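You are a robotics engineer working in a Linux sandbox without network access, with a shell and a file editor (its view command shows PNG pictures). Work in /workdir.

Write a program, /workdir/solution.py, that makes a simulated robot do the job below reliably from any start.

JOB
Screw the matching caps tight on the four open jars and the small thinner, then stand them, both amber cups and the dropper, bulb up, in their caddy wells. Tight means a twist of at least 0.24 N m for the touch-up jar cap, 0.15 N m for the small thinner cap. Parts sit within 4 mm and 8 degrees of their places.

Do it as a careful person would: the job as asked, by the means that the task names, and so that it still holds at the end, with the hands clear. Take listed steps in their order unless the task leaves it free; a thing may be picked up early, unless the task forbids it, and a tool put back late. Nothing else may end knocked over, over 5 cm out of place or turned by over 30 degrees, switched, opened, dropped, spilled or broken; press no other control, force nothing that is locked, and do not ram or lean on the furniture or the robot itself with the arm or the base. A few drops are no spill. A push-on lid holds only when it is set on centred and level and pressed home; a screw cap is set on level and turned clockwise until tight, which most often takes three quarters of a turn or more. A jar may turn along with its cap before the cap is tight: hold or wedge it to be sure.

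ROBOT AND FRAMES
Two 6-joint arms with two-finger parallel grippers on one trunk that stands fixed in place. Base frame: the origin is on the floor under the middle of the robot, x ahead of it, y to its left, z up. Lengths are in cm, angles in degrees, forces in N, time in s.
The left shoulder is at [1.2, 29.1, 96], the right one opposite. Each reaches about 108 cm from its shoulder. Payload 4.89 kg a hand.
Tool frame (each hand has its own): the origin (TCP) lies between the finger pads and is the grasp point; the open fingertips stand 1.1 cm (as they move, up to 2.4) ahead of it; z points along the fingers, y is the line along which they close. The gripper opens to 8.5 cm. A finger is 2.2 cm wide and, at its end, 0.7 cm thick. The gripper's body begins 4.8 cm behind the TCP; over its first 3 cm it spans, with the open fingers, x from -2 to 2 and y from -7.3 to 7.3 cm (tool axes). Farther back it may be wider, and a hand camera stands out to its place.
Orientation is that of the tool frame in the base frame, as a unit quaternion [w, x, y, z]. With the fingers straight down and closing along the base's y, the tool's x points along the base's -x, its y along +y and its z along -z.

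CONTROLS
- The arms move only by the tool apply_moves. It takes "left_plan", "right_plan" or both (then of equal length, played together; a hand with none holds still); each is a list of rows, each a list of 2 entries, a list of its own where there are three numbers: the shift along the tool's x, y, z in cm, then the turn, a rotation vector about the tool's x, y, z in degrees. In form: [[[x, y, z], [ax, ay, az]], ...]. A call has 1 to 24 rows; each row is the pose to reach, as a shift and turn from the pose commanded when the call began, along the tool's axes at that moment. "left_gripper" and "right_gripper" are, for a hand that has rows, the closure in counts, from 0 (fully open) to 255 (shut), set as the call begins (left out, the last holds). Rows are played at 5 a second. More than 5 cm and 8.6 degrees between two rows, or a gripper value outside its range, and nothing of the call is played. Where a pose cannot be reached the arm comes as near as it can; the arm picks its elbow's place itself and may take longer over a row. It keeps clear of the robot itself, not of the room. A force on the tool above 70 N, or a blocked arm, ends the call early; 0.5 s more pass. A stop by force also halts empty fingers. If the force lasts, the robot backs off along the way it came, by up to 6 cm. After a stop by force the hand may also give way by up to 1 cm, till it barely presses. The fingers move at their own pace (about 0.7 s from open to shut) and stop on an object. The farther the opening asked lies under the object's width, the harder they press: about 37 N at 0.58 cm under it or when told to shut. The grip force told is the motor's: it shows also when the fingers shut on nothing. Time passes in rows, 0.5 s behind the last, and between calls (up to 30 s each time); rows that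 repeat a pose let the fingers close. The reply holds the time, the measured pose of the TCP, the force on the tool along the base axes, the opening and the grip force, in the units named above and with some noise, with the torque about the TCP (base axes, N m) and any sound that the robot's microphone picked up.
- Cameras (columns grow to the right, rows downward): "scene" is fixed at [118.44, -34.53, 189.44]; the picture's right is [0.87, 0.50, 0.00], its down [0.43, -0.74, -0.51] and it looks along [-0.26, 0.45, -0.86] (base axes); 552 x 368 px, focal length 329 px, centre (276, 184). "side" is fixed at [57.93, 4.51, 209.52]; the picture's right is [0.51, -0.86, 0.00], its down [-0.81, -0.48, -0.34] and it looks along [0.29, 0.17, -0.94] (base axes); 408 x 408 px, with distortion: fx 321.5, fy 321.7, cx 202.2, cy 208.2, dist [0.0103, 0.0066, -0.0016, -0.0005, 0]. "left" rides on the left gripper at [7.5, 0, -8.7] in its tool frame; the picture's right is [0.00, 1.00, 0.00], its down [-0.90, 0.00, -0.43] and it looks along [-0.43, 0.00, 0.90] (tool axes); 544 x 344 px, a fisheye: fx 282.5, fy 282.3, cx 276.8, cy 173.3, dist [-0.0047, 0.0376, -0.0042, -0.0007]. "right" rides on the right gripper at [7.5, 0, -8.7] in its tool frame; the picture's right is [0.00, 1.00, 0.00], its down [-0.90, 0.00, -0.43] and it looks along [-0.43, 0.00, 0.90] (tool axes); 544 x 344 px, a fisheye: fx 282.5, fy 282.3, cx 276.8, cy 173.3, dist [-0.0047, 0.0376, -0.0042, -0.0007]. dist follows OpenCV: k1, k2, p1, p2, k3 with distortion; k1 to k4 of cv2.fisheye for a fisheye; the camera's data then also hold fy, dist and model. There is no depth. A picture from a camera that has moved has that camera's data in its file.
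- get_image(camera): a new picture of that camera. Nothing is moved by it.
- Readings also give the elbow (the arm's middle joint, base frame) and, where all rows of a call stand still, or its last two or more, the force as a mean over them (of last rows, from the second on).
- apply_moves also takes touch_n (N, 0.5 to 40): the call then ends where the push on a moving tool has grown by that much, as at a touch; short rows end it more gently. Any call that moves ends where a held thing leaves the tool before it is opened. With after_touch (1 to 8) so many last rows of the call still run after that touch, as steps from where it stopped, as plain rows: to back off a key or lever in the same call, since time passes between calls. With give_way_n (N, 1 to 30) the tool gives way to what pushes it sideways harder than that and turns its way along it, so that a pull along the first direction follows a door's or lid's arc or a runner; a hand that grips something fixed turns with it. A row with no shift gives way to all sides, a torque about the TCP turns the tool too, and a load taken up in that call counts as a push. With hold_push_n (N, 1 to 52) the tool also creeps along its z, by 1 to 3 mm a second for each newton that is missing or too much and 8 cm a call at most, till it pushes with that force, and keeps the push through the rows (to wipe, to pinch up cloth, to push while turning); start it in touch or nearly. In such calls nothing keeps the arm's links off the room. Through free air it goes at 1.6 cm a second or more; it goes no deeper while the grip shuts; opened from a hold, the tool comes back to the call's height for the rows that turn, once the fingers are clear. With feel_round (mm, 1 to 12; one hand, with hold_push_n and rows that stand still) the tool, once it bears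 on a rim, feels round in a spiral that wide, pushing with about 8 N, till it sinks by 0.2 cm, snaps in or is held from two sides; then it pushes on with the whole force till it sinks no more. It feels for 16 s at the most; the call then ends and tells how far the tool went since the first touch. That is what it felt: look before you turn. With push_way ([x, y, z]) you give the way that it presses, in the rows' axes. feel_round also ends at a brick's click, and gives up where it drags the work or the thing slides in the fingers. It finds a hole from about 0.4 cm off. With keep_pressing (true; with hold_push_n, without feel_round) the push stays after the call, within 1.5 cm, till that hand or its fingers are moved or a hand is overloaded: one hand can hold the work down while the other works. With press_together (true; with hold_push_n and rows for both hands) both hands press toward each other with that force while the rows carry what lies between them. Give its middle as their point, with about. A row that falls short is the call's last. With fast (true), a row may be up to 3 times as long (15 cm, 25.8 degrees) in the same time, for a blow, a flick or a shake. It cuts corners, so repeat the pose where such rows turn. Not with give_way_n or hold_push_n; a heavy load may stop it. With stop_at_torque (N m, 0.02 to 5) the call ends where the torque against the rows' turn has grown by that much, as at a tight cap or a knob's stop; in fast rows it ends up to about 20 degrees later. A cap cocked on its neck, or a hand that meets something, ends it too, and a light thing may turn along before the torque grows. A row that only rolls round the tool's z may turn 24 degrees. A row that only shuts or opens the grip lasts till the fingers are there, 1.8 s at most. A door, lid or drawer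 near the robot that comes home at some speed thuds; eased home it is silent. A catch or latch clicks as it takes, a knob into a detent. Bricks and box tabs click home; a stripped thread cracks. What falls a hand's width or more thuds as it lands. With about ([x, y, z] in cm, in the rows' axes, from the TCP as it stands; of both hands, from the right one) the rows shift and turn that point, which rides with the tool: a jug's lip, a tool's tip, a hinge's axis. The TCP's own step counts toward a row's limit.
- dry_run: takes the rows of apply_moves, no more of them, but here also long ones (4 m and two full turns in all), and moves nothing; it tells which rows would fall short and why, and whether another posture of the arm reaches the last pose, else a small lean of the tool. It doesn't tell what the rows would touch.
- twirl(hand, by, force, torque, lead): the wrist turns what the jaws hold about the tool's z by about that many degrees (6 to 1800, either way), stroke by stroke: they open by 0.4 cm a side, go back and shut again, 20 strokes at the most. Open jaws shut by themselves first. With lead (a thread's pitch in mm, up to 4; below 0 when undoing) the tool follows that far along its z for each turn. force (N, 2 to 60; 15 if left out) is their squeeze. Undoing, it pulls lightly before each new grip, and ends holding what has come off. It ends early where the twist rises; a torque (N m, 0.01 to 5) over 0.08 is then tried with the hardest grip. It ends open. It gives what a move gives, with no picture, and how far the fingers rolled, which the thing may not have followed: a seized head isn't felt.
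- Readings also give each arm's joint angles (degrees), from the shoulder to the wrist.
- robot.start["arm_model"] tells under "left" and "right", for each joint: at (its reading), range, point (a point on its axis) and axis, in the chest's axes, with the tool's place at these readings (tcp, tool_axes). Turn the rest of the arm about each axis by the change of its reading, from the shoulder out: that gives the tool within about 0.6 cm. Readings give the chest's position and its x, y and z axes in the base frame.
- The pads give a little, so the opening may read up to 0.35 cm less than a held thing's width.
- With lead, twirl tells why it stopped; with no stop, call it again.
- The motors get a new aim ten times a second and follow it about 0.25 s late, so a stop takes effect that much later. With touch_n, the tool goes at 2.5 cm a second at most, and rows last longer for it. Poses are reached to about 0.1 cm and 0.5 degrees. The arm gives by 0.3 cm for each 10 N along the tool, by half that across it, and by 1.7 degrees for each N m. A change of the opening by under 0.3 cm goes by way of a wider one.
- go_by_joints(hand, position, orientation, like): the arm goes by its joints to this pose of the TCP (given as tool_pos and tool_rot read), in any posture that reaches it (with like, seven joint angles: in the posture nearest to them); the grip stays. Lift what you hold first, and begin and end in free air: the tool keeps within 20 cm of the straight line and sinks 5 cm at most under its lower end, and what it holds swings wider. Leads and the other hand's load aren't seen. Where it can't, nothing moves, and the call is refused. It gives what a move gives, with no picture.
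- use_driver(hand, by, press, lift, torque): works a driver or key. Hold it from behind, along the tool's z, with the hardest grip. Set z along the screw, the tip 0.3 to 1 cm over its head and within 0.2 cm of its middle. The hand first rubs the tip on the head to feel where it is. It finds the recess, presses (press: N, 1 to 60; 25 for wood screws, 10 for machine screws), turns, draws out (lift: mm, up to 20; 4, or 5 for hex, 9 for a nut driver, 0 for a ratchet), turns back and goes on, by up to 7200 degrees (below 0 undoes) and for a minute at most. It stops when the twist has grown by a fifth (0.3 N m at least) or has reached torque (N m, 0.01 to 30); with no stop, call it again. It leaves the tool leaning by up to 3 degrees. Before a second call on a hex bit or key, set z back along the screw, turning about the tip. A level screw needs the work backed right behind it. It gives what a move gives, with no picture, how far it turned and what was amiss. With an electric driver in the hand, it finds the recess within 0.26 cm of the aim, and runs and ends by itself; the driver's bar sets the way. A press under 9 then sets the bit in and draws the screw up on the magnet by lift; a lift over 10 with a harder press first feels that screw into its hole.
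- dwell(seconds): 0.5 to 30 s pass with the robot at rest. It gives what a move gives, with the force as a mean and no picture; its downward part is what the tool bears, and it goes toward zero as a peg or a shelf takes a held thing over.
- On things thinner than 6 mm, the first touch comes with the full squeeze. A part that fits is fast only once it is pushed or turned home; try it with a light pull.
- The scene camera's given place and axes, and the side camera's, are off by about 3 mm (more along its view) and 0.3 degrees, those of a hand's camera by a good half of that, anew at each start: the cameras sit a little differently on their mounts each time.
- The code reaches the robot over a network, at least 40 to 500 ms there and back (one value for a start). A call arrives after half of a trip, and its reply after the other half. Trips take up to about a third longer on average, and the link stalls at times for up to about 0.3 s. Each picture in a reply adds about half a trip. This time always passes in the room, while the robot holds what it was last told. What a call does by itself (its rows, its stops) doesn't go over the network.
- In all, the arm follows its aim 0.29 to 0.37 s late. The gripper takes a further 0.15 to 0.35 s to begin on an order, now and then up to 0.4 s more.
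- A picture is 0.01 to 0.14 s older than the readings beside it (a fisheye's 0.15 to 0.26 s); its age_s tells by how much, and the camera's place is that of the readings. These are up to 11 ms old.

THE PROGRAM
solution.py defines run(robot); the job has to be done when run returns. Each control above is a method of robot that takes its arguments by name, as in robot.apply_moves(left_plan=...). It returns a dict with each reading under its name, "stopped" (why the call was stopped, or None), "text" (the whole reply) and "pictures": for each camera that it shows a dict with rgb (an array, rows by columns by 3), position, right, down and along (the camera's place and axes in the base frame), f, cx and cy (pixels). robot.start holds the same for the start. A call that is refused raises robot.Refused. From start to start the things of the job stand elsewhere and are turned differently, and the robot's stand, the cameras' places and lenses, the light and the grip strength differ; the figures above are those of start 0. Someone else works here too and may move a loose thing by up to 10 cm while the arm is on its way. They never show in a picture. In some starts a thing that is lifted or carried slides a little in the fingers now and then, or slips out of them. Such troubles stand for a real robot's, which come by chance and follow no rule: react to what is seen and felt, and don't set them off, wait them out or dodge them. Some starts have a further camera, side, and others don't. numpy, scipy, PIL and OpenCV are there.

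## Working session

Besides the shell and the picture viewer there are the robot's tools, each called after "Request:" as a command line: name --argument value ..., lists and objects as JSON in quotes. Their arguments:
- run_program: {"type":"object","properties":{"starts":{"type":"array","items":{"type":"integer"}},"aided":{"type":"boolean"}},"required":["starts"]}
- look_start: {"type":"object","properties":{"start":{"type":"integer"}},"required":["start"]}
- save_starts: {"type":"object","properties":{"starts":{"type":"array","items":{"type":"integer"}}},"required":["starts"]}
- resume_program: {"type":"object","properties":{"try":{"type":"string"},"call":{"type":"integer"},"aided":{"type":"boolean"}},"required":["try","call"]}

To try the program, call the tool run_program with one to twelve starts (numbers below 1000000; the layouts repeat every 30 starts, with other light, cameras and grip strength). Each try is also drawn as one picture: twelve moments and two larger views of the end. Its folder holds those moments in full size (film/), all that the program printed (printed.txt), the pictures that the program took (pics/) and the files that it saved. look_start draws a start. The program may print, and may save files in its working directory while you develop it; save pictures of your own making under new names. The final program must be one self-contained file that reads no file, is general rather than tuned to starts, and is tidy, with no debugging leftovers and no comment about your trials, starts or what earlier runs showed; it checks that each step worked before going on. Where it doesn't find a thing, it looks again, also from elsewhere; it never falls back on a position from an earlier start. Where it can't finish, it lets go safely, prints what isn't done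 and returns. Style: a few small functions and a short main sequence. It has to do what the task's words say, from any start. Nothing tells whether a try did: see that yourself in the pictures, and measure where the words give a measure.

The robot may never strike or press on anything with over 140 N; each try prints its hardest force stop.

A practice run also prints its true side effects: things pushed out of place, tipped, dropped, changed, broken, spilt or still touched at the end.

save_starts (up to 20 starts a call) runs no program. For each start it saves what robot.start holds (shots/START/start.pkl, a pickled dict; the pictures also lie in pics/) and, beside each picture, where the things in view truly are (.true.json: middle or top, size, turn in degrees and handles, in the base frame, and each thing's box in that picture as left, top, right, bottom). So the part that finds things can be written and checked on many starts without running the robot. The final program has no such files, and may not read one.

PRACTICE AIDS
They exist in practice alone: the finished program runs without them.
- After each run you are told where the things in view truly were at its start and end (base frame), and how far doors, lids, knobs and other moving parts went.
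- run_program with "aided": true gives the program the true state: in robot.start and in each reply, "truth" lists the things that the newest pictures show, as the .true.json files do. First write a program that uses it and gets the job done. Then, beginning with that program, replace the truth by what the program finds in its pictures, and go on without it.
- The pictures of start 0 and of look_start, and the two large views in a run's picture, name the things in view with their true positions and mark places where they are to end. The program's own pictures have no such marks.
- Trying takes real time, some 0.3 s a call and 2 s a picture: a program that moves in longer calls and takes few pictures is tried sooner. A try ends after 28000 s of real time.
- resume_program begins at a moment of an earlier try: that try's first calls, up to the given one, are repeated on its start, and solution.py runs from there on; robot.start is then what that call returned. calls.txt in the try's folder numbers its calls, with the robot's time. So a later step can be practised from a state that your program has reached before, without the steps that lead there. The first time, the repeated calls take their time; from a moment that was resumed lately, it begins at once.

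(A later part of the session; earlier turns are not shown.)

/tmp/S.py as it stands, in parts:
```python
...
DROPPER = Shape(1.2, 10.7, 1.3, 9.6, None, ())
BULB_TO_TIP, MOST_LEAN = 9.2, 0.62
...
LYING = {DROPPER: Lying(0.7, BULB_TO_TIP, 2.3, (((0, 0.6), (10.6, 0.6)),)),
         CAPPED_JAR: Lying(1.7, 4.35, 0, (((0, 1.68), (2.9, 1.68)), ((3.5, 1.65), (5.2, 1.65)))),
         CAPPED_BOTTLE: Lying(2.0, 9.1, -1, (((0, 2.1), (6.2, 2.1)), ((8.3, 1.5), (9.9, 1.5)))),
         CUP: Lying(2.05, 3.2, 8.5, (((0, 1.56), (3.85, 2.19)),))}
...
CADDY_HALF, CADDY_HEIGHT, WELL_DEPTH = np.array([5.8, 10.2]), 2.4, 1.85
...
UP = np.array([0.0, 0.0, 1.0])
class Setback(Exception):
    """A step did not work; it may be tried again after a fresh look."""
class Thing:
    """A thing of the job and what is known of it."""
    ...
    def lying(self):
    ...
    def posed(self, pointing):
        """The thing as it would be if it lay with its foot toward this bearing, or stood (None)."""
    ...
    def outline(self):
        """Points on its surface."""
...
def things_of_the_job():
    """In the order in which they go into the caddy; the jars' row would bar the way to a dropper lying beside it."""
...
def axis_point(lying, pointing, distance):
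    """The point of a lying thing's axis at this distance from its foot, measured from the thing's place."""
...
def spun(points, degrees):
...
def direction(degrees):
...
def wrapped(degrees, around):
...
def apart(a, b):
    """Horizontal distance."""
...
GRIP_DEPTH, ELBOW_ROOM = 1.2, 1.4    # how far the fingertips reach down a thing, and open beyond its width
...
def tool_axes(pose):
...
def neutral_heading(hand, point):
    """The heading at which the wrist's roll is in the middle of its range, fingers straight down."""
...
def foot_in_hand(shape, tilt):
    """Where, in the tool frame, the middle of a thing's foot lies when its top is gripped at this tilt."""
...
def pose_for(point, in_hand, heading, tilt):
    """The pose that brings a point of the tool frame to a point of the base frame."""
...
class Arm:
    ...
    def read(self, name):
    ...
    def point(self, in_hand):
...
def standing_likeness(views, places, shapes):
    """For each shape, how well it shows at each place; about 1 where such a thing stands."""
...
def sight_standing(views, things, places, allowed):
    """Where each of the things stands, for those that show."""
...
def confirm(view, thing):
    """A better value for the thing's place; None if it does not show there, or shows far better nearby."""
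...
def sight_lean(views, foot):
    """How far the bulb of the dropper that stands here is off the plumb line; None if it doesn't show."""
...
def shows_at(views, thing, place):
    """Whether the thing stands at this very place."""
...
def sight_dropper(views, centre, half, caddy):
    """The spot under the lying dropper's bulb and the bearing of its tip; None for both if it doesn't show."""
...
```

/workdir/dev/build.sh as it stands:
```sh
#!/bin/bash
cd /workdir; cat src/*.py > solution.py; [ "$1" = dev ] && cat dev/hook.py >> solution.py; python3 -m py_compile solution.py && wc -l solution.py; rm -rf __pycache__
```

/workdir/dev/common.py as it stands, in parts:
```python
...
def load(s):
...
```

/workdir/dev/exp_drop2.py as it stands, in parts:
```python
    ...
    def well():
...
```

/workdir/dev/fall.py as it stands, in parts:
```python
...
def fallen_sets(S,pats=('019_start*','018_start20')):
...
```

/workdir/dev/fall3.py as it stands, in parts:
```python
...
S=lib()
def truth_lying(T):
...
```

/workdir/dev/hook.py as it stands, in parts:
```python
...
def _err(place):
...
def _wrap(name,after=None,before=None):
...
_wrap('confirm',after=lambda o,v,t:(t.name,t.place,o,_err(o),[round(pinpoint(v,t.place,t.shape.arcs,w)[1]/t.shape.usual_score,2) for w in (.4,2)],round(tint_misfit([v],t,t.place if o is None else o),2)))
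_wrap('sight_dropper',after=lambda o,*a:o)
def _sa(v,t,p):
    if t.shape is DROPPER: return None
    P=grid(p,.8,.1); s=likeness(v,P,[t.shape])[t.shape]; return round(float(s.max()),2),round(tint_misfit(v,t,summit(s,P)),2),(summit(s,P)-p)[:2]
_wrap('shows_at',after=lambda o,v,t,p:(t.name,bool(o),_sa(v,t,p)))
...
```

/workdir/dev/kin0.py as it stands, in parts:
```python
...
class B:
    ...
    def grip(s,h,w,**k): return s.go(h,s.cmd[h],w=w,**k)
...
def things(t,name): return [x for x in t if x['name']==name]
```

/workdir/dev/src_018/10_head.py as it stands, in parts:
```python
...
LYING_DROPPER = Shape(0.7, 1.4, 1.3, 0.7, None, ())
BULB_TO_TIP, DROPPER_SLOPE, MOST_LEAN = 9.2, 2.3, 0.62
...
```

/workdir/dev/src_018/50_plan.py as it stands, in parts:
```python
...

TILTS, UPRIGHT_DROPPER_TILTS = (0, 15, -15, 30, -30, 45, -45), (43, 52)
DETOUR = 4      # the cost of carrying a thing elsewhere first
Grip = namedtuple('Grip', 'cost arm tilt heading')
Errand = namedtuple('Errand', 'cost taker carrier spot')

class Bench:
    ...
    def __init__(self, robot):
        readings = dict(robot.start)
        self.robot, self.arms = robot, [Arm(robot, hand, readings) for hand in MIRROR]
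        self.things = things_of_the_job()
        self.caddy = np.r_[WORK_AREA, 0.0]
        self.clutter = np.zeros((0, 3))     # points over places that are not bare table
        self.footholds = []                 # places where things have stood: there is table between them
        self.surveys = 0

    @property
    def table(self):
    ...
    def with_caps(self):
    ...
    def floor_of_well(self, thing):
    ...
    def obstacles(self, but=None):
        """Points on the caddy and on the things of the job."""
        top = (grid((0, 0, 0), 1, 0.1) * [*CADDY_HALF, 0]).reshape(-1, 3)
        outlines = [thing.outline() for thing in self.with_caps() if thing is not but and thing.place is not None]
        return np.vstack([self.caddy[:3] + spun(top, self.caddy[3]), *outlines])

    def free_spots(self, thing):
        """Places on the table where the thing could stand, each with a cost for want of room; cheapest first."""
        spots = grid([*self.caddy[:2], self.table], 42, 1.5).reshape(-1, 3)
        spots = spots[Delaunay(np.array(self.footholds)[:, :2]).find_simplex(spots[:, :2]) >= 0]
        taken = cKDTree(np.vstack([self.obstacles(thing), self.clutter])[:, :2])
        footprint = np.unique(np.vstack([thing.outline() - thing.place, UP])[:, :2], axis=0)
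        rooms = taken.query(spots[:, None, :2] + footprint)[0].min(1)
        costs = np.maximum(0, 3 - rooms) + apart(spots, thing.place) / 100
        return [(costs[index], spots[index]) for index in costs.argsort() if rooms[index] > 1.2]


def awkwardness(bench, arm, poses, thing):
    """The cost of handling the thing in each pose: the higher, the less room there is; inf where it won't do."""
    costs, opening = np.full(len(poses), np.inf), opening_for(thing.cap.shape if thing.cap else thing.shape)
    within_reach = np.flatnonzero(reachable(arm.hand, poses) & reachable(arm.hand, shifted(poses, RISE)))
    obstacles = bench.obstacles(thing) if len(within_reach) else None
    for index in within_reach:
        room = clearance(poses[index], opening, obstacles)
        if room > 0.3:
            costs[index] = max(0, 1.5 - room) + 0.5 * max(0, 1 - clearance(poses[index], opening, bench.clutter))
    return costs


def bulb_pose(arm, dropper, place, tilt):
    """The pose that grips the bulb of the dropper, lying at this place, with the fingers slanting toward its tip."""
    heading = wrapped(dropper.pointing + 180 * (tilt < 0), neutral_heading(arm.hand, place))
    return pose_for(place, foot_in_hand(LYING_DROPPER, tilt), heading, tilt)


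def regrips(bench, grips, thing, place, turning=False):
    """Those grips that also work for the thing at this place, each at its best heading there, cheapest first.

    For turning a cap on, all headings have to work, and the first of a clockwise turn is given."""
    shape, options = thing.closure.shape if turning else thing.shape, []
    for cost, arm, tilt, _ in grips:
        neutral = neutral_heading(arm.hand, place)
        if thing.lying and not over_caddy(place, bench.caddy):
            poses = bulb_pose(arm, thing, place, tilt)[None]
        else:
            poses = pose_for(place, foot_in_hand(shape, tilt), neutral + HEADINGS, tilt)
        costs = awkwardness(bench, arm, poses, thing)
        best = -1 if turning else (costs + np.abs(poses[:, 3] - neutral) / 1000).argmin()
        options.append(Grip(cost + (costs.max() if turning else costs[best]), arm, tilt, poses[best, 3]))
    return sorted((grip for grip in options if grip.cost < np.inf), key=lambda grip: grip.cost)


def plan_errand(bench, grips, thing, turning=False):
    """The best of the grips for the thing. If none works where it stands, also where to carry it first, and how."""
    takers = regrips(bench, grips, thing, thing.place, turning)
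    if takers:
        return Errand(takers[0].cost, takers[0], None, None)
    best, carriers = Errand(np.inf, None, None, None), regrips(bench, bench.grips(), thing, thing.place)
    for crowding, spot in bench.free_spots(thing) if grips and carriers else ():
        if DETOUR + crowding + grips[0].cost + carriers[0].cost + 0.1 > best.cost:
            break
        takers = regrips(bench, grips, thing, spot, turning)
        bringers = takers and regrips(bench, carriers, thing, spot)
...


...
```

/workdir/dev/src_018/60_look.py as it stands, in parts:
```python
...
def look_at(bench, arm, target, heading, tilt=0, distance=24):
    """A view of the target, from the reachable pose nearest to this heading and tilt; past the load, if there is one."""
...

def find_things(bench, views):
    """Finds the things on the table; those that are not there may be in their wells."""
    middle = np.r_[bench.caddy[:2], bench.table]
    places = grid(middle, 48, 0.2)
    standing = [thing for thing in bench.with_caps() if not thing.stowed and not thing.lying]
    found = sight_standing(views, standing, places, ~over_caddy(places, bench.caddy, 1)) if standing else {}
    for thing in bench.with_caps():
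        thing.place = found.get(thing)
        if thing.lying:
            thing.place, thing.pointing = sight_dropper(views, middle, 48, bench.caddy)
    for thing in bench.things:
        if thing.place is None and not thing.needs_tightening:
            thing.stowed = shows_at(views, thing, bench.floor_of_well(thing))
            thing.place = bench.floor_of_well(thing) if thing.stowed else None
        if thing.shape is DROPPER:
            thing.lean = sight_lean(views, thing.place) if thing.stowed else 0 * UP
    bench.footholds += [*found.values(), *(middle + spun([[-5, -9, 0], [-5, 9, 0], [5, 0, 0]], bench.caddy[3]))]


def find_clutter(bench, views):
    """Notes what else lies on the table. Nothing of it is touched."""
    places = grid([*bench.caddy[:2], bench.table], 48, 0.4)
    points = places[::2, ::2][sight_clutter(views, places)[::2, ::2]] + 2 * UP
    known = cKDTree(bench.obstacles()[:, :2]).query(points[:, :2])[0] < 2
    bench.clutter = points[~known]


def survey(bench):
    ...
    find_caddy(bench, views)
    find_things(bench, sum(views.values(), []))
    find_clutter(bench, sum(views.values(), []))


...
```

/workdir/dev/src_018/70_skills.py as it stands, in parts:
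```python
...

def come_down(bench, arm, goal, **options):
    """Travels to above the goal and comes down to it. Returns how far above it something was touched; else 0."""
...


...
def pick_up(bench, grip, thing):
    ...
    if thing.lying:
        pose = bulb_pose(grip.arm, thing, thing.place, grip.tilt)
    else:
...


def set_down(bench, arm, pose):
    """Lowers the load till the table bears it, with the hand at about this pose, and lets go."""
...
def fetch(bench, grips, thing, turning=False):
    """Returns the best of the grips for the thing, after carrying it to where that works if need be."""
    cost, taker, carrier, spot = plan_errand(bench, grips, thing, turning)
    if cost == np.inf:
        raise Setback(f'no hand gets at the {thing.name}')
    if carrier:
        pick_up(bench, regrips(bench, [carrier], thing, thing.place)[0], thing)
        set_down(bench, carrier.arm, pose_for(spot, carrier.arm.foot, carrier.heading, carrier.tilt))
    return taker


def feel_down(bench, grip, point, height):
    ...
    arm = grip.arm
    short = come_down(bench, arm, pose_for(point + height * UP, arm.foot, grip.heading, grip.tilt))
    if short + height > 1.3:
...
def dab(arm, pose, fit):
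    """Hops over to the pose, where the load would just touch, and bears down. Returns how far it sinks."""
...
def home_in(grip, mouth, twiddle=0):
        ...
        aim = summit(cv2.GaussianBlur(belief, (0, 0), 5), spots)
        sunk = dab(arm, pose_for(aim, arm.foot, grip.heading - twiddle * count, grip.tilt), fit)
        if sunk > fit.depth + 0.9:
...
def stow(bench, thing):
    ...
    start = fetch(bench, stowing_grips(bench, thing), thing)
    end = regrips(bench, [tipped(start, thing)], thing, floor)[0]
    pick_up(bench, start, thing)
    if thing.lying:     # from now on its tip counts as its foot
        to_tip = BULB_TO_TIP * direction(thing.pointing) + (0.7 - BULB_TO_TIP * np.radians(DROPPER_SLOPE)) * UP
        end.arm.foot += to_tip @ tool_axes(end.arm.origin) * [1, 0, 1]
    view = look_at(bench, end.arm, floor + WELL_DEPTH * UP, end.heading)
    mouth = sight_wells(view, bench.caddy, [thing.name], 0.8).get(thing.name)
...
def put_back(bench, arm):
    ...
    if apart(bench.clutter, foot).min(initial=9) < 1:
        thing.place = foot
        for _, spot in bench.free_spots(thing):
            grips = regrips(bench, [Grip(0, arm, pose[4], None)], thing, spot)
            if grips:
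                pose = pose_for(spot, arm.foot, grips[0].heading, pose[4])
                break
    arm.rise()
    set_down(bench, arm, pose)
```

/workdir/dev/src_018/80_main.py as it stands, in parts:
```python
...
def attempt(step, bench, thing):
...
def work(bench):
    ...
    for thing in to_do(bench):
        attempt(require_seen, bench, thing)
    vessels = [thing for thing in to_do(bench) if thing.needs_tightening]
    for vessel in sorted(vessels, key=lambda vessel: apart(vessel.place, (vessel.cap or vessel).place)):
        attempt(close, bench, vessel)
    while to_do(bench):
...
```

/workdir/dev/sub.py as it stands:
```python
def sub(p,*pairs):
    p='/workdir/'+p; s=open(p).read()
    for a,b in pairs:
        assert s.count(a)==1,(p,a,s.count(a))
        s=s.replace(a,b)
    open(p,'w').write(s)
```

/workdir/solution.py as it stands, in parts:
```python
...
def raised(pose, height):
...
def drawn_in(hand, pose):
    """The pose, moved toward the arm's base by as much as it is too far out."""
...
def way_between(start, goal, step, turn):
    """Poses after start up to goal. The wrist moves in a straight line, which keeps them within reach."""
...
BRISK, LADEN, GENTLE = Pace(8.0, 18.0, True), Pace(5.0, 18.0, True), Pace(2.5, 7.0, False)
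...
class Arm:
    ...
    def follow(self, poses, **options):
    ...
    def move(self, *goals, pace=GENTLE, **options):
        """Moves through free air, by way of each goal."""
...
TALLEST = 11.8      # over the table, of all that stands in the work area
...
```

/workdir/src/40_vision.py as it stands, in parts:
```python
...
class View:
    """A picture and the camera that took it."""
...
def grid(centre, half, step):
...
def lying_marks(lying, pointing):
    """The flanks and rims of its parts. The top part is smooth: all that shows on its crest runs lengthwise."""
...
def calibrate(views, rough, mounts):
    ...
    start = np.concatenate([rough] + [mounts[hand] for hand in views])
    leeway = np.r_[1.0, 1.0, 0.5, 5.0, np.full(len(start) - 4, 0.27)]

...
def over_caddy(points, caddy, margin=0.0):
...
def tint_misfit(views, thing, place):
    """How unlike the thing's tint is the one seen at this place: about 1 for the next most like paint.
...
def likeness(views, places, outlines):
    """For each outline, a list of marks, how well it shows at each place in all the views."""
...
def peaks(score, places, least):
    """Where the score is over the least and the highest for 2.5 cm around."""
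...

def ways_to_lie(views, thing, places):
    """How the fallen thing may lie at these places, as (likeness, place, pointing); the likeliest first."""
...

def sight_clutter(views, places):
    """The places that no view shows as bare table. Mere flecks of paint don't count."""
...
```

View /tmp/f.png

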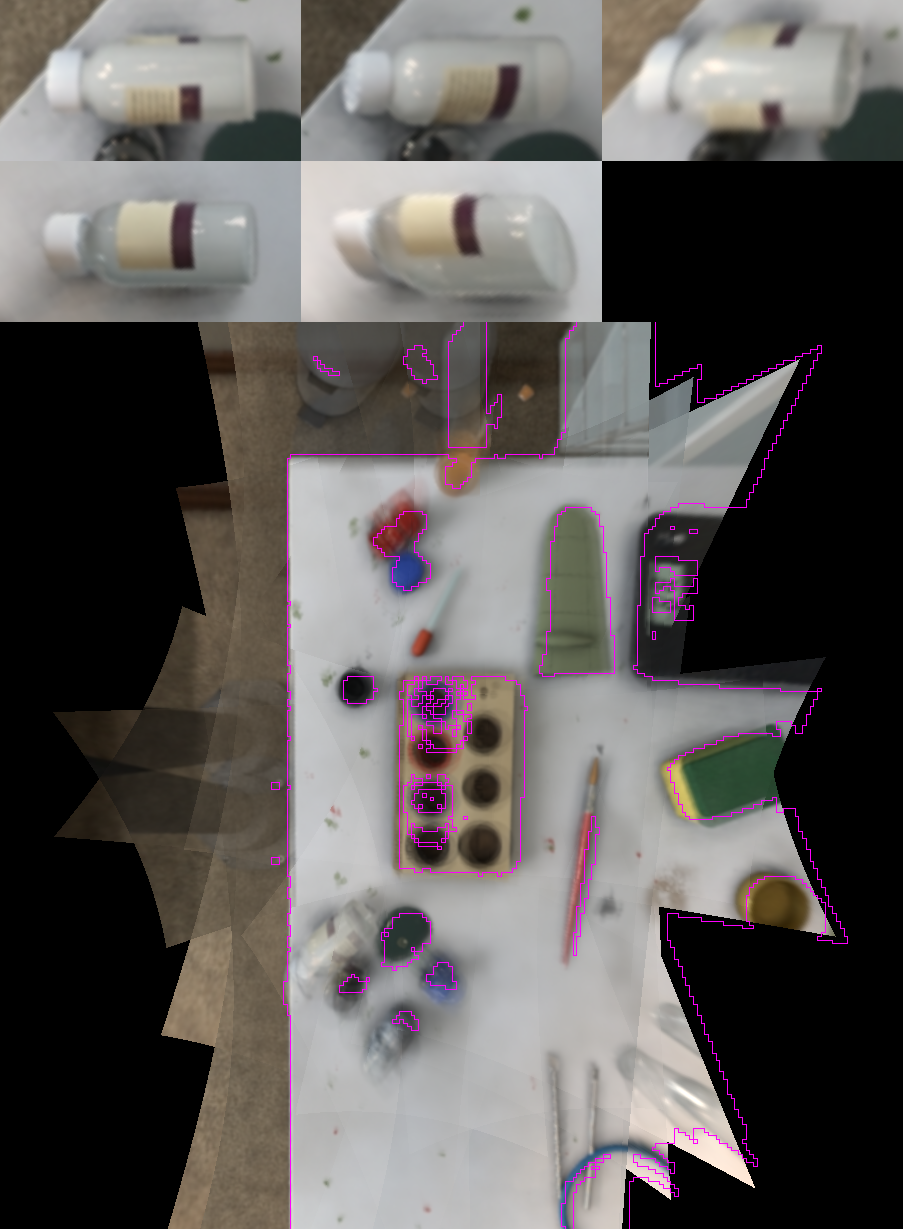

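```bash
cd /workdir && python3 - <<'EOF'
import sys; sys.path.insert(0,'dev')
from sub import sub
s=open('src/40_vision.py').read()
a=s.index('def ways_to_lie'); b=s.index('def sight_clutter')
s=s[:a]+'''def ways_to_lie(views, thing, places, earlier=()):
    """How the fallen thing may lie at these places, as (likeness, place, pointing); the likeliest first.

    A likeness that earlier views show as well is that of something else."""
    pointings = np.arange(0, 360, 40 * (places[0, 1, 0] - places[0, 0, 0]))
    outlines = [lying_marks(LYING[thing.shape], pointing) for pointing in pointings]
    scores = likeness(views, places, outlines) - np.maximum(0, likeness(earlier, places, outlines))
    best, pointings = scores.max(0), pointings[scores.argmax(0)]
    tops = peaks(best, places, 0.06)
    ways = [(score - 0.05 * tint_misfit(views, thing.posed(pointing), place), place, pointing)
            for score, place, pointing in zip(best[tops], places[tops], pointings[tops])]
    return sorted(ways, key=lambda way: -way[0])


'''+s[b:]
open('src/40_vision.py','w').write(s)
EOF
cat > dev/fall6.py <<'EOF'
import sys; sys.path.insert(0,'dev')
from fall3 import *
part=int(sys.argv[1]); n=0
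for name,c,V,T,sh in fallen_sets(S):
    mid=np.r_[c[:2],74]; TL=truth_lying(T); things=S.things_of_the_job()
    mounts={s['cam']:s['mount'] for s in sh}
    V0=[S.View(s['pic'],mounts[s['cam']]) for s in (pickle.load(open(f,'rb')) for f in sorted(glob.glob(f'runs/{name}/shot_*'))[:14])]
    for shape,p,ptg in TL:
        n+=1
        if n%2!=part: continue
        if shape is S.CUP: t=things[0]
        else:
            opts=[S.Thing(u.name,u.closure.shape,u.cap.tint) for u in things if u.cap and u.closure.shape is shape]
            t=min(opts,key=lambda u:S.tint_misfit(V,u.posed(0),np.r_[p[:2],74]))
        t0=time.time(); W=S.ways_to_lie(V,t,S.grid(mid,48 if p[1]>40 else 36,0.3),V0); t1=time.time()
        print(name,t.name,p,ptg,f'{t1-t0:.0f}s',len(W))
        for s,q,a in W[:4]:
            F=S.ways_to_lie(V,t,S.grid(q,0.6,0.1),V0); u=min(T,key=lambda u:S.apart(u['centre'],q))
            f=F[0] if F else (0,q,a)
            print(f'    {s:.3f} {q[:2]} {a:.0f} -> {f[0]:.3f} {f[2]:.0f} tint {S.tint_misfit(V,t.posed(0),f[1]):.2f} off {S.apart(f[1],p):.2f}',u['name'],round(S.apart(u['centre'],q),1),u['tilt'],flush=True)
EOF
(timeout 560 python3 dev/fall6.py 0 > /tmp/a0.txt 2>&1 &) ; timeout 560 python3 dev/fall6.py 1 > /tmp/a1.txt 2>&1; sleep 15; cat /tmp/a0.txt /tmp/a1.txt
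```

```text
019_start24 red jar [ 75.4 -23.8  75.6] 140.90614111377064 47s 26
    0.164 [ 75.24 -23.93] 144 -> 0.180 140 tint 0.12 off 0.29 touch-up jar cap 0.2 90
    0.143 [ 72.54 -21.83] 324 -> 0.145 324 tint 0.51 off 3.56 touch-up jar 1.4 90
    -0.010 [76.74 -9.83] 288 -> -0.011 292 tint 1.88 off 14.03 paint dropper 5.3 88
    -0.030 [51.84 10.57] 180 -> -0.024 180 tint 2.48 off 41.79 small thinner cap 17.6 91
019_start25 red jar [82.2 25.9 75.7] -169.21570213243749 44s 29
    0.179 [82.17 26.07] 192 -> 0.198 192 tint 0.30 off 0.15 touch-up jar cap 0.2 90
    0.048 [ 96.27 -11.43] 336 -> 0.058 340 tint 1.70 off 39.73 amber measuring cup 0.1 7
    0.041 [69.87 -7.83] 36 -> 0.041 40 tint 1.80 off 35.92 amber measuring cup 1.1 82
    -0.037 [48.87 13.17] 0 -> -0.024 184 tint 2.57 off 35.44 paint dropper 22.2 88
019_start28 black jar [57.4 27.8 75.7] -107.52556837372289 45s 27
    0.208 [57.45 27.63] 252 -> 0.231 256 tint 0.07 off 0.06 touch-up jar cap 0.2 90
    0.082 [ 65.25 -31.77] 84 -> 0.103 88 tint 0.96 off 60.01 touch-up jar cap 3.0 180
    0.066 [91.35 -8.67] 0 -> 0.065 0 tint 0.01 off 50.17 left model wing 15.6 4
    0.058 [ 68.25 -29.07] 168 -> 0.045 160 tint 1.73 off 58.25 touch-up jar cap 2.8 180
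019_start28 thinner [70.3 47.7 76. ] -135.90938044919918 102s 48
    0.130 [69.75 48.03] 228 -> 0.162 224 tint 0.15 off 0.09 small thinner cap 0.6 91
    0.126 [76.05 16.53] 312 -> 0.130 308 tint 0.08 off 31.10 art brush 5.4 0
    0.108 [82.35  9.93] 132 -> 0.120 128 tint 0.11 off 40.06 art brush 4.8 0
    0.106 [82.95  6.93] 132 -> 0.113 124 tint 0.08 off 42.24 art brush 6.8 0
019_start29 first cup [94.8  3.1 75.8] None 28s 40
    0.256 [95.21  4.26] 252 -> 0.272 252 tint 0.11 off 1.17 amber measuring cup 1.2 82
    0.193 [ 93.41 -19.44] 180 -> 0.203 180 tint 0.09 off 22.48 amber measuring cup 1.0 81
    0.052 [60.41  4.86] 168 -> 0.056 200 tint 0.66 off 34.32 touch-up jar 16.6 0
    0.049 [72.41 14.16] 84 -> 0.067 92 tint 1.16 off 24.57 touch-up jar 2.0 0
019_start24 silver jar [74.5 28.8 75.7] 122.90524292298778 45s 26
    0.176 [74.34 28.87] 120 -> 0.193 124 tint 0.06 off 0.18 touch-up jar cap 0.2 90
    0.116 [72.24 -6.53] 168 -> 0.125 164 tint 0.02 off 35.69 touch-up jar cap 2.3 180
    0.115 [78.84 23.47] 228 -> 0.125 232 tint 0.73 off 6.65 touch-up jar 0.7 94
    0.104 [ 83.64 -29.03] 180 -> 0.113 176 tint 0.13 off 58.64 amber measuring cup 3.0 0
019_start24 thinner [64.2 23.1 76. ] -41.30861401354877 61s 31
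    0.119 [64.74 23.77] 312 -> 0.148 316 tint 0.01 off 0.40 small thinner cap 0.9 91
    0.102 [ 70.44 -19.43] 324 -> 0.111 320 tint 0.02 off 42.34 touch-up jar 4.6 90
    0.097 [70.44 18.37] 144 -> 0.105 144 tint 0.06 off 7.69 small thinner bottle 3.5 91
    0.096 [ 71.94 -26.63] 72 -> 0.098 68 tint 0.02 off 50.17 touch-up jar cap 4.5 90
019_start25 first cup [70.7 -7.1 75.8] None 36s 49
    0.252 [71.67 -6.63] 216 -> 0.261 216 tint 0.06 off 1.12 amber measuring cup 1.1 82
    0.153 [ 97.47 -11.73] 156 -> 0.158 160 tint 0.15 off 27.28 amber measuring cup 1.3 7
    0.104 [82.17 25.17] 180 -> 0.122 184 tint 1.51 off 34.31 touch-up jar cap 0.7 90
    0.050 [54.27 13.77] 192 -> 0.058 192 tint 0.85 off 26.64 paint dropper 16.8 88
019_start28 blue jar [67.5 15.9 75.7] -5.710593137499672 43s 27
    0.152 [67.35 15.93] 0 -> 0.186 356 tint 0.02 off 0.14 touch-up jar cap 0.2 90
    0.032 [57.45 27.63] 252 -> 0.064 256 tint 3.41 off 15.67 touch-up jar cap 0.2 90
    -0.002 [ 65.25 -31.77] 84 -> 0.019 88 tint 2.64 off 47.61 touch-up jar cap 3.0 180
    -0.035 [81.15 25.53] 216 -> -0.043 220 tint 3.65 off 17.04 touch-up jar 3.1 94
019_start29 silver jar [76.1 28.8 75.7] 43.025065989118 42s 34
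    0.177 [76.31 28.86] 48 -> 0.197 44 tint 0.01 off 0.16 touch-up jar cap 0.2 90
    0.113 [99.41  7.86] 96 -> 0.114 96 tint 0.13 off 31.34 small thinner cap 1.6 180
    0.103 [99.11 10.56] 276 -> 0.105 280 tint 0.18 off 29.35 art brush 1.7 72
    0.087 [91.61  4.56] 264 -> 0.088 264 tint 0.17 off 28.70 amber measuring cup 3.5 82
019_start29 first cup [ 92.4 -19.3  75.9] None 30s 40
    0.256 [95.21  4.26] 252 -> 0.272 252 tint 0.11 off 23.63 amber measuring cup 1.2 82
    0.193 [ 93.41 -19.44] 180 -> 0.203 180 tint 0.09 off 1.11 amber measuring cup 1.0 81
    0.052 [60.41  4.86] 168 -> 0.056 200 tint 0.66 off 39.83 touch-up jar 16.6 0
    0.049 [72.41 14.16] 84 -> 0.067 92 tint 1.16 off 38.68 touch-up jar 2.0 0
```

```bash
cd /workdir && cat > dev/fall7.py <<'EOF'
import sys; sys.path.insert(0,'dev')
from fall3 import *
for name,c,V,T,sh in fallen_sets(S):
    TL=truth_lying(T); things=S.things_of_the_job()
    for shape,p,ptg in TL:
        if shape is S.CUP: t=things[0]
        else:
            opts=[S.Thing(u.name,u.closure.shape,u.cap.tint) for u in things if u.cap and u.closure.shape is shape]
            t=min(opts,key=lambda u:S.tint_misfit(V,u.posed(0),np.r_[p[:2],74]))
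        P=S.grid(np.r_[p[:2],74],10,0.2); sc=S.standing_likeness(V,P,[shape])[shape]; m=S.peaks(sc,P,.3)
        print(name,t.name,[(round(float(s),2),round(float(S.tint_misfit(V,t,q)),2),round(float(S.apart(q,p)),1)) for s,q in zip(sc[m],P[m])],S.sight_standing(V,[t],P,1)and 'FOUND')
EOF
python3 dev/fall7.py
```

```text
019_start24 silver jar [(0.4, 0.41, 7.1), (0.35, 0.16, 4.7), (0.35, 0.07, 0.9)] {}
019_start24 red jar [(0.31, 2.56, 11.7), (0.94, 1.96, 7.2), (0.48, 1.41, 2.8), (0.49, 2.53, 5.6)] {}
019_start24 thinner [(0.31, 1.88, 8.3), (0.34, 0.02, 5.9), (0.35, 1.63, 9.2)] {}
019_start25 red jar [(0.38, 0.51, 2.6), (0.34, 4.78, 11.2)] {}
019_start25 first cup [(0.61, 2.75, 8.5), (0.33, 2.48, 13.7)] {}
019_start28 black jar [(0.33, 0.19, 3.0), (0.52, 2.38, 5.9)] {}
019_start28 blue jar [(0.57, 3.97, 11.6), (0.46, 4.17, 6.3), (0.56, 3.99, 8.3), (0.3, 2.77, 10.9)] {}
019_start28 thinner [(0.42, 0.03, 5.7), (0.33, 0.04, 3.9)] {}
019_start29 silver jar [(0.54, 0.06, 7.9), (0.46, 0.34, 3.8), (0.33, 0.89, 9.9), (0.32, 0.6, 6.8), (0.32, 0.78, 10.0), (0.3, 0.68, 7.6), (0.34, 0.69, 11.6)] {}
019_start29 first cup [(0.37, 2.57, 9.0), (0.34, 0.13, 0.3), (0.35, 2.48, 8.5), (0.4, 1.95, 10.6)] {}
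019_start29 first cup [(0.33, 0.1, 0.2), (0.48, 3.48, 6.7), (0.32, 1.07, 10.2)] {}
018_start20 black jar [(0.37, 5.35, 9.0), (0.47, 0.25, 7.9), (0.31, 0.43, 0.3)] {}
```

```bash
cd /workdir && python3 - <<'EOF'
import sys; sys.path.insert(0,'dev')
from sub import sub
sub('src/40_vision.py',
("def sight_clutter(",'''def sight_fallen(views, thing, places, taken, earlier):
    """The spot under the fallen thing's top end and the bearing of its foot; None for both if it doesn't show."""
    rough = [place for _, place, _ in ways_to_lie(views, thing, places, earlier) if apart(taken, place).min() > 1.2]
    ways = [way for place in rough[:4] for way in ways_to_lie(views, thing, grid(place, 0.6, 0.1), earlier)]
    return max(ways + [(0.1, None, None)], key=lambda way: way[0])[1:]


def sight_clutter('''),
("def ways_to_lie(views, thing, places, earlier=()):","def ways_to_lie(views, thing, places, earlier):"))

sub('src/50_plan.py',
("TILTS, UPRIGHT_DROPPER_TILTS = (0, 15, -15, 30, -30, 45, -45), (43, 52)\n",
 "TILTS, UPRIGHT_DROPPER_TILTS, STAND_UP_TILTS = (0, 15, -15, 30, -30, 45, -45), (43, 52), (45, -45)\n"),
("""        self.surveys = 0
""","""        self.surveys, self.first_views = 0, []
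"""),
("""        \"\"\"Points on the caddy and on the things of the job.\"\"\"
        top = (grid((0, 0, 0), 1, 0.1) * [*CADDY_HALF, 0]).reshape(-1, 3)
        outlines = [thing.outline() for thing in self.with_caps() if thing is not but and thing.place is not None]
""","""        \"\"\"Points on the caddy and on the things of the job, but for the one of this name.\"\"\"
        top = (grid((0, 0, 0), 1, 0.1) * [*CADDY_HALF, 0]).reshape(-1, 3)
        outlines = [thing.outline() for thing in self.with_caps() if thing.name != but and thing.place is not None]
"""),
("self.obstacles(thing), self.clutter","self.obstacles(thing.name), self.clutter"),
("bench.obstacles(thing) if len","bench.obstacles(thing.name) if len"),
('''def bulb_pose(arm, dropper, place, tilt):
    """The pose that grips the bulb of the dropper, lying at this place, with the fingers slanting toward its tip."""
    heading = wrapped(dropper.pointing + 180 * (tilt < 0), neutral_heading(arm.hand, place))
    return pose_for(place, foot_in_hand(LYING_DROPPER, tilt), heading, tilt)
''','''def lying_pose(arm, thing, place, tilt):
    """The pose that grips the top end of a thing lying at this place, with the fingers slanting toward its foot."""
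    heading = wrapped(thing.pointing + 180 * (tilt < 0), neutral_heading(arm.hand, place))
    height = max(thing.lying.height, GRIP_DEPTH + 0.2)
    return pose_for(place, foot_in_hand(thing.shape._replace(height=height), tilt), heading, tilt)
'''),
("""        if thing.lying and not over_caddy(place, bench.caddy):
            poses = bulb_pose(arm, thing, place, tilt)[None]
""","""        if thing.lying:
            poses = lying_pose(arm, thing, place, tilt)[None]
"""),
("Errand = namedtuple('Errand', 'cost taker carrier spot')","Errand = namedtuple('Errand', 'cost taker carrier spot pointing', defaults=(None,) * 4)"),
)
s=open('src/50_plan.py').read()
a=s.index('def plan_errand')
s=s[:a]+'''def plan_detour(bench, grips, carriers, thing, turning):
    """The best errand in which one of the carriers brings the thing to a spot where one of the grips works."""
    best = Errand(np.inf)
    for crowding, spot in bench.free_spots(thing) if grips and carriers else ():
        if DETOUR + crowding + grips[0].cost + carriers[0].cost + 0.1 > best.cost:
            break
        takers = regrips(bench, grips, thing, spot, turning)
        bringers = takers and regrips(bench, carriers, thing, spot)
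        cost = DETOUR + crowding + takers[0].cost + bringers[0].cost if bringers else np.inf
        if cost < best.cost:
            best = Errand(cost, takers[0], bringers[0], spot, thing.pointing)
    return best


def plan_errand(bench, grips, thing, turning=False):
    """The best of the grips for the thing. If none works where it is, also where to carry it first, and how.

    A lying thing may be turned on the way."""
    takers = regrips(bench, grips, thing, thing.place, turning)
    if takers:
        return Errand(takers[0].cost, takers[0])
    carriers = regrips(bench, bench.grips(), thing, thing.place)
    for pointing in (thing.pointing, -60, 60) if thing.lying else (None,):
        errand = plan_detour(bench, grips, carriers, thing.posed(pointing), turning)
        if errand.taker:
            break
    return errand


def tipped(grip, thing):
    """The grip on a lying thing once it stands, from that on it as it lies, or the other way round."""
    return grip._replace(tilt=grip.tilt - np.sign(grip.tilt) * (90 - thing.lying.slope)) if thing.lying else grip


def stowing_grips(bench, thing):
    """The grips with which the thing, taken from the table, can be put into its well."""
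    grips = bench.grips(UPRIGHT_DROPPER_TILTS if thing.lying else TILTS)
    return [tipped(grip, thing) for grip in regrips(bench, grips, thing.posed(None), bench.floor_of_well(thing))]


def room_for(bench, grip, thing):
    """The best free spot on which the thing can be set down with this grip, and the grip as it is there."""
    for _, spot in bench.free_spots(thing):
        for there in regrips(bench, [grip], thing, spot):
            return spot, there
    raise Setback(f'there is no room for the {thing.name}')


'''
open('src/50_plan.py','w').write(s)
EOF
tail -5 src/50_plan.py | cat -A | tail -4; head -3 src/60_look.py; grep -h -B1 -A3 ">> set_down ('dropper'" runs/013_*/log.txt runs/018_*/log.txt | cut -c1-150 | grep "set_down"; grep -h ">> pick_up ('dropper'" runs/013_*/log.txt runs/018_*/log.txt
```

```text
            return spot, there$
    raise Setback(f'there is no room for the {thing.name}')$
$
$
# ---------------------------------------------------------------- moving about and looking

TALLEST = 11.8      # over the table, of all that stands in the work area
>> set_down ('dropper', array([ 77.07, -18.44,  76.74,  89.67,   0.  ]))
>> set_down ('dropper', array([ 84.09, -23.86,  76.65,  90.13,   0.  ]))
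>> set_down ('dropper', array([ 86.14, -12.36,  76.86,  89.72,   0.  ]))
>> set_down ('dropper', array([ 74.25, -19.65,  76.78,  89.97,   0.  ]))
>> set_down ('dropper', array([ 73.78, -15.69,  76.7 ,  89.48,   0.  ]))
>> set_down ('dropper', array([ 84.41, -19.44,  76.8 ,  90.29,   0.  ]))
>> pick_up ('dropper', 'right tilt 0 head 90 cost 0.0')
>> pick_up ('dropper', 'right tilt -45 head -90 cost 1.4')
>> pick_up ('dropper', 'left tilt -36 head -91 cost 1.7')
>> pick_up ('dropper', 'left tilt -36 head -90 cost 2.4')
>> pick_up ('dropper', 'left tilt -45 head -90 cost 1.4')
>> pick_up ('dropper', 'right tilt -45 head -91 cost 1.6')
>> pick_up ('dropper', 'left tilt -36 head -136 cost 2.6')
>> pick_up ('dropper', 'right tilt -36 head -90 cost 2.5')
>> pick_up ('dropper', 'left tilt -45 head -90 cost 1.4')
>> pick_up ('dropper', 'right tilt 0 head 90 cost 0.7')
>> pick_up ('dropper', 'right tilt -45 head -90 cost 1.4')
>> pick_up ('dropper', 'left tilt -36 head -91 cost 2.5')
>> pick_up ('dropper', 'right tilt -36 head -90 cost 2.6')
>> pick_up ('dropper', 'right tilt -45 head -90 cost 1.8')
>> pick_up ('dropper', 'right tilt -45 head -91 cost 2.5')
>> pick_up ('dropper', 'right tilt 0 head 90 cost 0.0')
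>> pick_up ('dropper', 'right tilt -45 head -90 cost 1.4')
>> pick_up ('dropper', 'right tilt -45 head -90 cost 2.2')
>> pick_up ('dropper', 'left tilt -36 head -91 cost 2.7')
>> pick_up ('dropper', 'right tilt 0 head 90 cost 0.0')
>> pick_up ('dropper', 'right tilt -45 head -90 cost 1.4')
>> pick_up ('dropper', 'left tilt 0 head 89 cost 1.0')
>> pick_up ('dropper', 'right tilt -45 head -91 cost 1.4')
>> pick_up ('dropper', 'right tilt -36 head -90 cost 2.4')
>> pick_up ('dropper', 'right tilt 0 head 90 cost 0.0')
>> pick_up ('dropper', 'right tilt -45 head -90 cost 1.4')
>> pick_up ('dropper', 'left tilt -36 head -90 cost 2.5')
>> pick_up ('dropper', 'left tilt -36 head -91 cost 2.5')
```

```bash
cd /workdir && python3 - <<'EOF'
import sys; sys.path.insert(0,'dev')
from sub import sub
sub('src/50_plan.py',("(thing.pointing, -60, 60)","(thing.pointing, 90, -90)"))
s=open('src/60_look.py').read()
a=s.index('def find_things'); b=s.index('def find_clutter')
s=s[:a]+'''def find_things(bench, views):
    """Finds the things on the table. Those that are not there may be in their wells, or have fallen over."""
    middle = np.r_[bench.caddy[:2], bench.table]
    places = grid(middle, 48, 0.2)
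    sought = [thing for thing in bench.with_caps() if not thing.stowed and thing.shape is not DROPPER]
    found = sight_standing(views, sought, places, ~over_caddy(places, bench.caddy, 1)) if sought else {}
    bench.footholds += [*found.values(), *(middle + spun([[-5, -9, 0], [-5, 9, 0], [5, 0, 0]], bench.caddy[3]))]
    for thing in bench.with_caps():
        thing.place, thing.pointing = found.get(thing), None
        if thing.shape is DROPPER and not thing.stowed:
            thing.place, thing.pointing = sight_dropper(views, middle, 48, bench.caddy)
    for thing in bench.things:
        if thing.place is None and not thing.needs_tightening:
            thing.stowed = shows_at(views, thing, bench.floor_of_well(thing))
            thing.place = bench.floor_of_well(thing) if thing.stowed else None
        if thing.shape is DROPPER:
            thing.lean = sight_lean(views, thing.place) if thing.stowed else 0 * UP
        elif thing.place is None and thing.shape in LYING:
            find_fallen(bench, views, thing, grid(middle, 48, 0.3))


def find_fallen(bench, views, thing, places):
    thing.place, thing.pointing = sight_fallen(views, thing, places, bench.obstacles(thing.name), bench.first_views)


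'''+s[b:]
a=s.index('    find_things(bench, sum(')
s=s[:a]+'''    views = sum(views.values(), [])
    bench.first_views = bench.first_views or views
    find_things(bench, views)
    find_clutter(bench, views)


def look_again(bench, grip, thing):
    """Takes the thing's exact place from a close look."""
    view = look_at(bench, grip.arm, thing.outline().mean(0), grip.heading)
    if thing.shape is DROPPER:
        thing.place, thing.pointing = sight_dropper([view], thing.place, 4, bench.caddy)
    elif thing.lying:
        find_fallen(bench, [view], thing, grid(thing.place, 0.3, 0.15))
    else:
        thing.place = confirm(view, thing)
    if thing.place is None:
        raise Setback(f'the {thing.name} is not where it was')


'''
open('src/60_look.py','w').write(s)
sub('src/70_skills.py',
("pose = bulb_pose(grip.arm","pose = lying_pose(grip.arm"),
("""    cost, taker, carrier, spot = plan_errand(bench, grips, thing, turning)
    if cost == np.inf:
""","""    _, taker, carrier, spot, pointing = plan_errand(bench, grips, thing, turning)
    if not taker:
"""),
("""        set_down(bench, carrier.arm, pose_for(spot, carrier.arm.foot, carrier.heading, carrier.tilt))
    return taker
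""",'''        set_down(bench, carrier.arm, load_at(carrier, spot))
        thing.pointing = pointing
    return taker


def count_as_standing(arm):
    """The load, taken as it lay, is to come down on its foot."""
    thing = arm.load
    arm.foot = arm.foot + axis_point(thing.lying, thing.pointing, 0) @ tool_axes(arm.origin) * [1, 0, 1]
    thing.pointing = None


def stand_up(bench, thing):
    """Takes a thing that has fallen over by its top end and tips it back onto its foot."""
    start = fetch(bench, bench.grips(STAND_UP_TILTS), thing)
    spot, end = room_for(bench, tipped(start, thing), thing.posed(None))
    pick_up(bench, start, thing)
    count_as_standing(end.arm)
    set_down(bench, end.arm, load_at(end, spot))
'''),
("""def come_down(bench""",'''def load_at(grip, point):
    """The pose of this grip that brings the load's foot to the point."""
    return pose_for(point, grip.arm.foot, grip.heading, grip.tilt)


def come_down(bench'''),
("come_down(bench, arm, pose_for(point + height * UP, arm.foot, grip.heading, grip.tilt))","come_down(bench, arm, load_at(grip, point + height * UP))"),
("sunk = dab(arm, pose_for(aim, arm.foot, grip.heading - twiddle * count, grip.tilt), fit)","sunk = dab(arm, load_at(grip._replace(heading=grip.heading - twiddle * count), aim), fit)"),
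("""    end = regrips(bench, [tipped(start, thing)], thing, floor)[0]
    pick_up(bench, start, thing)
    if thing.lying:     # from now on its tip counts as its foot
        to_tip = BULB_TO_TIP * direction(thing.pointing) + (0.7 - BULB_TO_TIP * np.radians(DROPPER_SLOPE)) * UP
        end.arm.foot += to_tip @ tool_axes(end.arm.origin) * [1, 0, 1]
""","""    end = regrips(bench, [tipped(start, thing)], thing.posed(None), floor)[0]
    pick_up(bench, start, thing)
    if thing.lying:
        count_as_standing(end.arm)
"""),
("""        thing.place = foot
        for _, spot in bench.free_spots(thing):
            grips = regrips(bench, [Grip(0, arm, pose[4], None)], thing, spot)
            if grips:
                pose = pose_for(spot, arm.foot, grips[0].heading, pose[4])
                break
""","""        thing.place = foot
        spot, grip = room_for(bench, Grip(0, arm, pose[4], None), thing)
        pose = load_at(grip, spot)
"""))
sub('src/80_main.py',
("""        attempt(require_seen, bench, thing)
""","""        attempt(require_seen, bench, thing)
        if thing.lying and thing.shape is not DROPPER:
            attempt(stand_up, bench, thing)
"""))
sub('dev/hook.py',("s=likeness(v,P,[t.shape])","s=standing_likeness(v,P,[t.shape])"),
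("_wrap('sight_dropper',after=lambda o,*a:o)","_wrap('sight_dropper',after=lambda o,*a:o); _wrap('sight_fallen',after=lambda o,v,t,*a:(t.name,o,_err(o[0]))); _wrap('stand_up',before=lambda b,t:(t.name,t.place,t.pointing)); _wrap('ways_to_lie',after=lambda o,*a:[(round(float(s),3),p[:2],round(float(a))) for s,p,a in o[:4]])"))
EOF
python3 -m pyflakes --version 2>/dev/null; dev/build.sh dev; sed -n 670,682p runs/018_start20/log.txt | cut -c1-260; grep -n "98[0-9]\.\|97[0-9]\." runs/018_start20/calls.txt | cut -c1-150 | head -20
```

```text
1445 solution.py
<< confirm ('black jar', array([82.88, 35.14, 74.32]), array([82.94, 35.21, 74.32]), ('jar', array([ 0.04, -0.09])), [np.float64(1.74), np.float64(1.74)], np.float64(0.0)) cpu0.0
>> grasp black jar
t970.7 l fast=True open=4.8 n3 p[82.95 35.15 88.37  4.93  0.24] F[0.7, 0.6, -1.1] M[0.02, -0.02, 0.0] w4.71 g0.0    [(jar [82.9 35.3 76.4] -129.0 0) (jar cap [82.9 35.3 78.3] -74.0 0)]
t972.1 l touch_n=4 n1 p[82.95 35.17 86.71  4.93 -0.25] F[-0.2, 0.4, -0.7] M[-0.03, 0.01, 0.01] w4.71 g0.1    [(jar [82.9 35.3 76.4] -129.0 0) (jar cap [82.9 35.3 78.3] -74.0 0)]
t974.6 l touch_n=4 n5 p[82.91 35.02 82.55  4.93  0.12] F[-0.1, 0.6, 0.3] M[0.03, 0.01, 0.01] w4.71 g0.0    [(jar [82.9 35.3 76.4] -129.0 0) (jar cap [82.9 35.3 78.3] -74.0 0)]
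t976.7 l touch_n=4 n7 p[83.06 35.26 80.77  4.93  0.12] F[-1.1, -0.1, -0.4] M[0.01, 0.01, 0.0] w4.71 g0.1    [(jar [82.9 35.3 76.4] -129.0 0) (jar cap [82.9 35.3 78.3] -74.0 0)]
t978.1 l  open=0.0 n1 p[83.06 35.25 80.79  4.93  0.12] F[-0.7, 0.2, -0.3] M[0.03, 0.01, -0.01] w3.26 g28.6    [(jar [82.9 35.2 76.4] -129.0 0) (jar cap [82.9 35.2 78.3] -74.0 0)]
t979.5 l  n3 p[82.95 35.46 86.74  4.93 -0.13] F[0.1, 0.5, -0.2] M[0.0, 0.01, -0.01] w3.26 g29.6 rel[ 0.2 -0.   2.4]   [(jar [82.7 35.4 82.4] -129.0 1) (jar cap [82.7 35.4 84.3] -74.0 1)]
t981.8 l fast=True n8 p[81.94 23.48 93.44 51.95  0.41] F[0.1, -0.3, 0.8] M[0.01, 0.01, 0.02] w0.01 g23.3  stopped in row 8 (left hand): the held thing left the tool; the commanded pose is now the measured one ['heard: thud'] [(jar [86.3 26.5 75.7] -144.0 89) (
Setback: the black jar slipped out of the fingers.
t984.0 l fast=True n7 p[ 85.06  41.09  98.64 -20.85   0.02] F[-0.9, -0.1, -0.7] M[0.01, 0.0, 0.03] w0.01 g23.1    []
SHOT 62 look_around
t985.8 l fast=True n4 p[ 96.82  38.03  97.88 -10.29  15.  ] F[0.1, 0.1, 0.0] M[0.01, 0.0, 0.02] w0.01 g23.2    []
515:515 970.7 s apply_moves
516:516 972.1 s apply_moves
517:517 974.6 s apply_moves
518:518 976.7 s apply_moves
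519:519 978.1 s apply_moves
520:520 979.5 s apply_moves
521:521 981.8 s apply_moves
522:522 984.0 s apply_moves
523:523 984.1 s get_image
524:524 985.8 s apply_moves
525:525 985.9 s get_image
526:526 987.8 s apply_moves
527:527 987.9 s get_image
528:528 989.6 s apply_moves
529:529 989.7 s get_image
```

```bash
cd /workdir && grep -h -A1 "<< calibrate" runs/018_*/log.txt | grep -o "(array(\[[^]]*\]), (array(\[[^]]*\])" | awk -F'[][]' '{print $2" -> "$4}' | head -40
cat > dev/inject_drop.py <<'EOF'


# ---- development: let chosen loads go in mid-flight
_cross=cross_over; _D={'left':DROPS,'rng':None,'n':0}
def cross_over(bench,arm,goal,**o):
    if _D['rng'] is None: _D['rng']=np.random.default_rng(int(abs(bench.robot.start['left_tool_pos'][0])*1000)+int(bench.caddy[0]*100)+SEED)
    t=arm.load; rng=_D['rng']
    if t and not t.cap and not t.setbacks and _D['left'] and apart(arm.pose,goal)>6 and not getattr(t,'_d',0) and WHICH(t) and rng.random()<CHANCE:
        height=bench.table+TALLEST+arm.hang
        way=[drawn_in(arm.hand,raised(p,height)) for p in (arm.pose,goal)]
        poses=way_between(way[0],way[1],LADEN.step,LADEN.turn); k=int(rng.uniform(0,.5)*len(poses))
        if not over_caddy(poses[min(k+2,len(poses)-1),:3],bench.caddy,4):
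            _D['left']-=1; t._d=1; print('Setback (injected) drop',t.name,t.needs_tightening,poses[k][:3])
            arm.move(way[0],*poses[:k],pace=LADEN)
            arm.follow([*poses[k:],poses[-1],poses[-1]],fast=True,opening=arm.opening+1.5)
    _cross(bench,arm,goal,**o)
EOF
dev/build.sh dev; echo "DROPS,SEED,CHANCE,WHICH=3,0,0.25,lambda t:t.shape in LYING" >> solution.py; cat dev/inject_drop.py >> solution.py; python3 -m py_compile solution.py; rm -rf __pycache__
```

```text
 85.67,  10.32,  76.4 , -12.   ->  85.89,   9.96,  76.61, -14.11
 85.89,   9.96,  76.61, -14.11 ->  85.88,   9.94,  76.72, -14.12
 85.88,   9.94,  76.72, -14.12 ->  85.98,   9.97,  76.58, -13.82
 85.98,   9.97,  76.58, -13.82 ->  85.92,   9.98,  76.56, -13.79
 85.92,   9.98,  76.56, -13.79 ->  85.99,   9.96,  76.64, -13.85
 85.99,   9.96,  76.64, -13.85 ->  85.97,   9.98,  76.56, -13.66
 85.97,   9.98,  76.56, -13.66 ->  85.94,   9.95,  76.65, -13.86
89.2, 10.6, 76.4,  0.  -> 89.14, 10.19, 76.45,  2.89
89.14, 10.19, 76.45,  2.89 -> 89.19, 10.16, 76.43,  2.87
89.19, 10.16, 76.43,  2.87 -> 89.19, 10.17, 76.34,  2.92
88.81, 17.  , 76.4 ,  6.   -> 88.75, 17.14, 76.42,  5.18
88.75, 17.14, 76.42,  5.18 -> 88.83, 17.1 , 76.46,  4.98
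83.42,  6.84, 76.4 , -6.   -> 83.62,  6.55, 76.4 , -6.15
83.62,  6.55, 76.4 , -6.15 -> 83.63,  6.51, 76.56, -6.54
80. ,  3. , 76.4,  0.  -> 80.25,  2.77, 76.51,  1.69
80.25,  2.77, 76.51,  1.69 -> 80.34,  2.75, 76.43,  1.67
78.61,  6.95, 76.4 , -6.   -> 78.28,  6.84, 76.36, -4.  
78.28,  6.84, 76.36, -4.   -> 78.28,  6.74, 76.32, -3.91
78.28,  6.74, 76.32, -3.91 -> 78.25,  6.75, 76.35, -3.99
84. , 18.2, 76.4,  0.  -> 83.82, 17.9 , 76.46,  0.  
83.82, 17.9 , 76.46,  0.   -> 83.83, 17.99, 76.43,  0.05
83.83, 17.99, 76.43,  0.05 -> 83.85, 18.01, 76.47,  0.01
89.2,  3. , 76.4,  0.  -> 88.91,  2.92, 76.46, -0.01
88.91,  2.92, 76.46, -0.01 -> 88.93,  2.9 , 76.47,  0.1 
64. ,  4.2, 76.4,  0.  -> 63.75,  3.03, 76.49, -0.04
63.75,  3.03, 76.49, -0.04 -> 63.75,  3.03, 76.52, -0.02
83.2,  2.6, 76.4,  0.  -> 83.82,  3.05, 76.44, -0.04
83.82,  3.05, 76.44, -0.04 -> 83.8 ,  3.05, 76.45, -0.03
83.8 ,  3.05, 76.45, -0.03 -> 83.82,  3.06, 76.44, -0.06
1445 solution.py
```

```bash
cd /workdir && python3 - <<'EOF'
import pickle,glob,json,collections
Z=collections.Counter()
for f in glob.glob('shots/*/pics/*scene*.true.json')+glob.glob('shots/*/*scene*.true.json'):
    T=json.load(open(f)); T=T if isinstance(T,list) else T.get('things') or list(T.values())[0]
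    for t in T:
        if 'caddy' in t['name']: Z[t['centre'][2]]+=1
print(Z)
EOF
sed -i 's/leeway = np.r_\[1.0, 1.0, 0.5, 5.0/leeway = np.r_[1.0, 1.0, 0.08, 5.0/' src/40_vision.py; grep -n "leeway =" src/40_vision.py
dev/build.sh dev; echo "DROPS,SEED,CHANCE,WHICH=3,0,0.25,lambda t:t.shape in LYING" >> solution.py; cat dev/inject_drop.py >> solution.py; python3 -m py_compile solution.py; rm -rf __pycache__
```

```text
Counter({75.2: 44})
193:    leeway = np.r_[1.0, 1.0, 0.08, 5.0, np.full(len(start) - 4, 0.27)]
1445 solution.py
```

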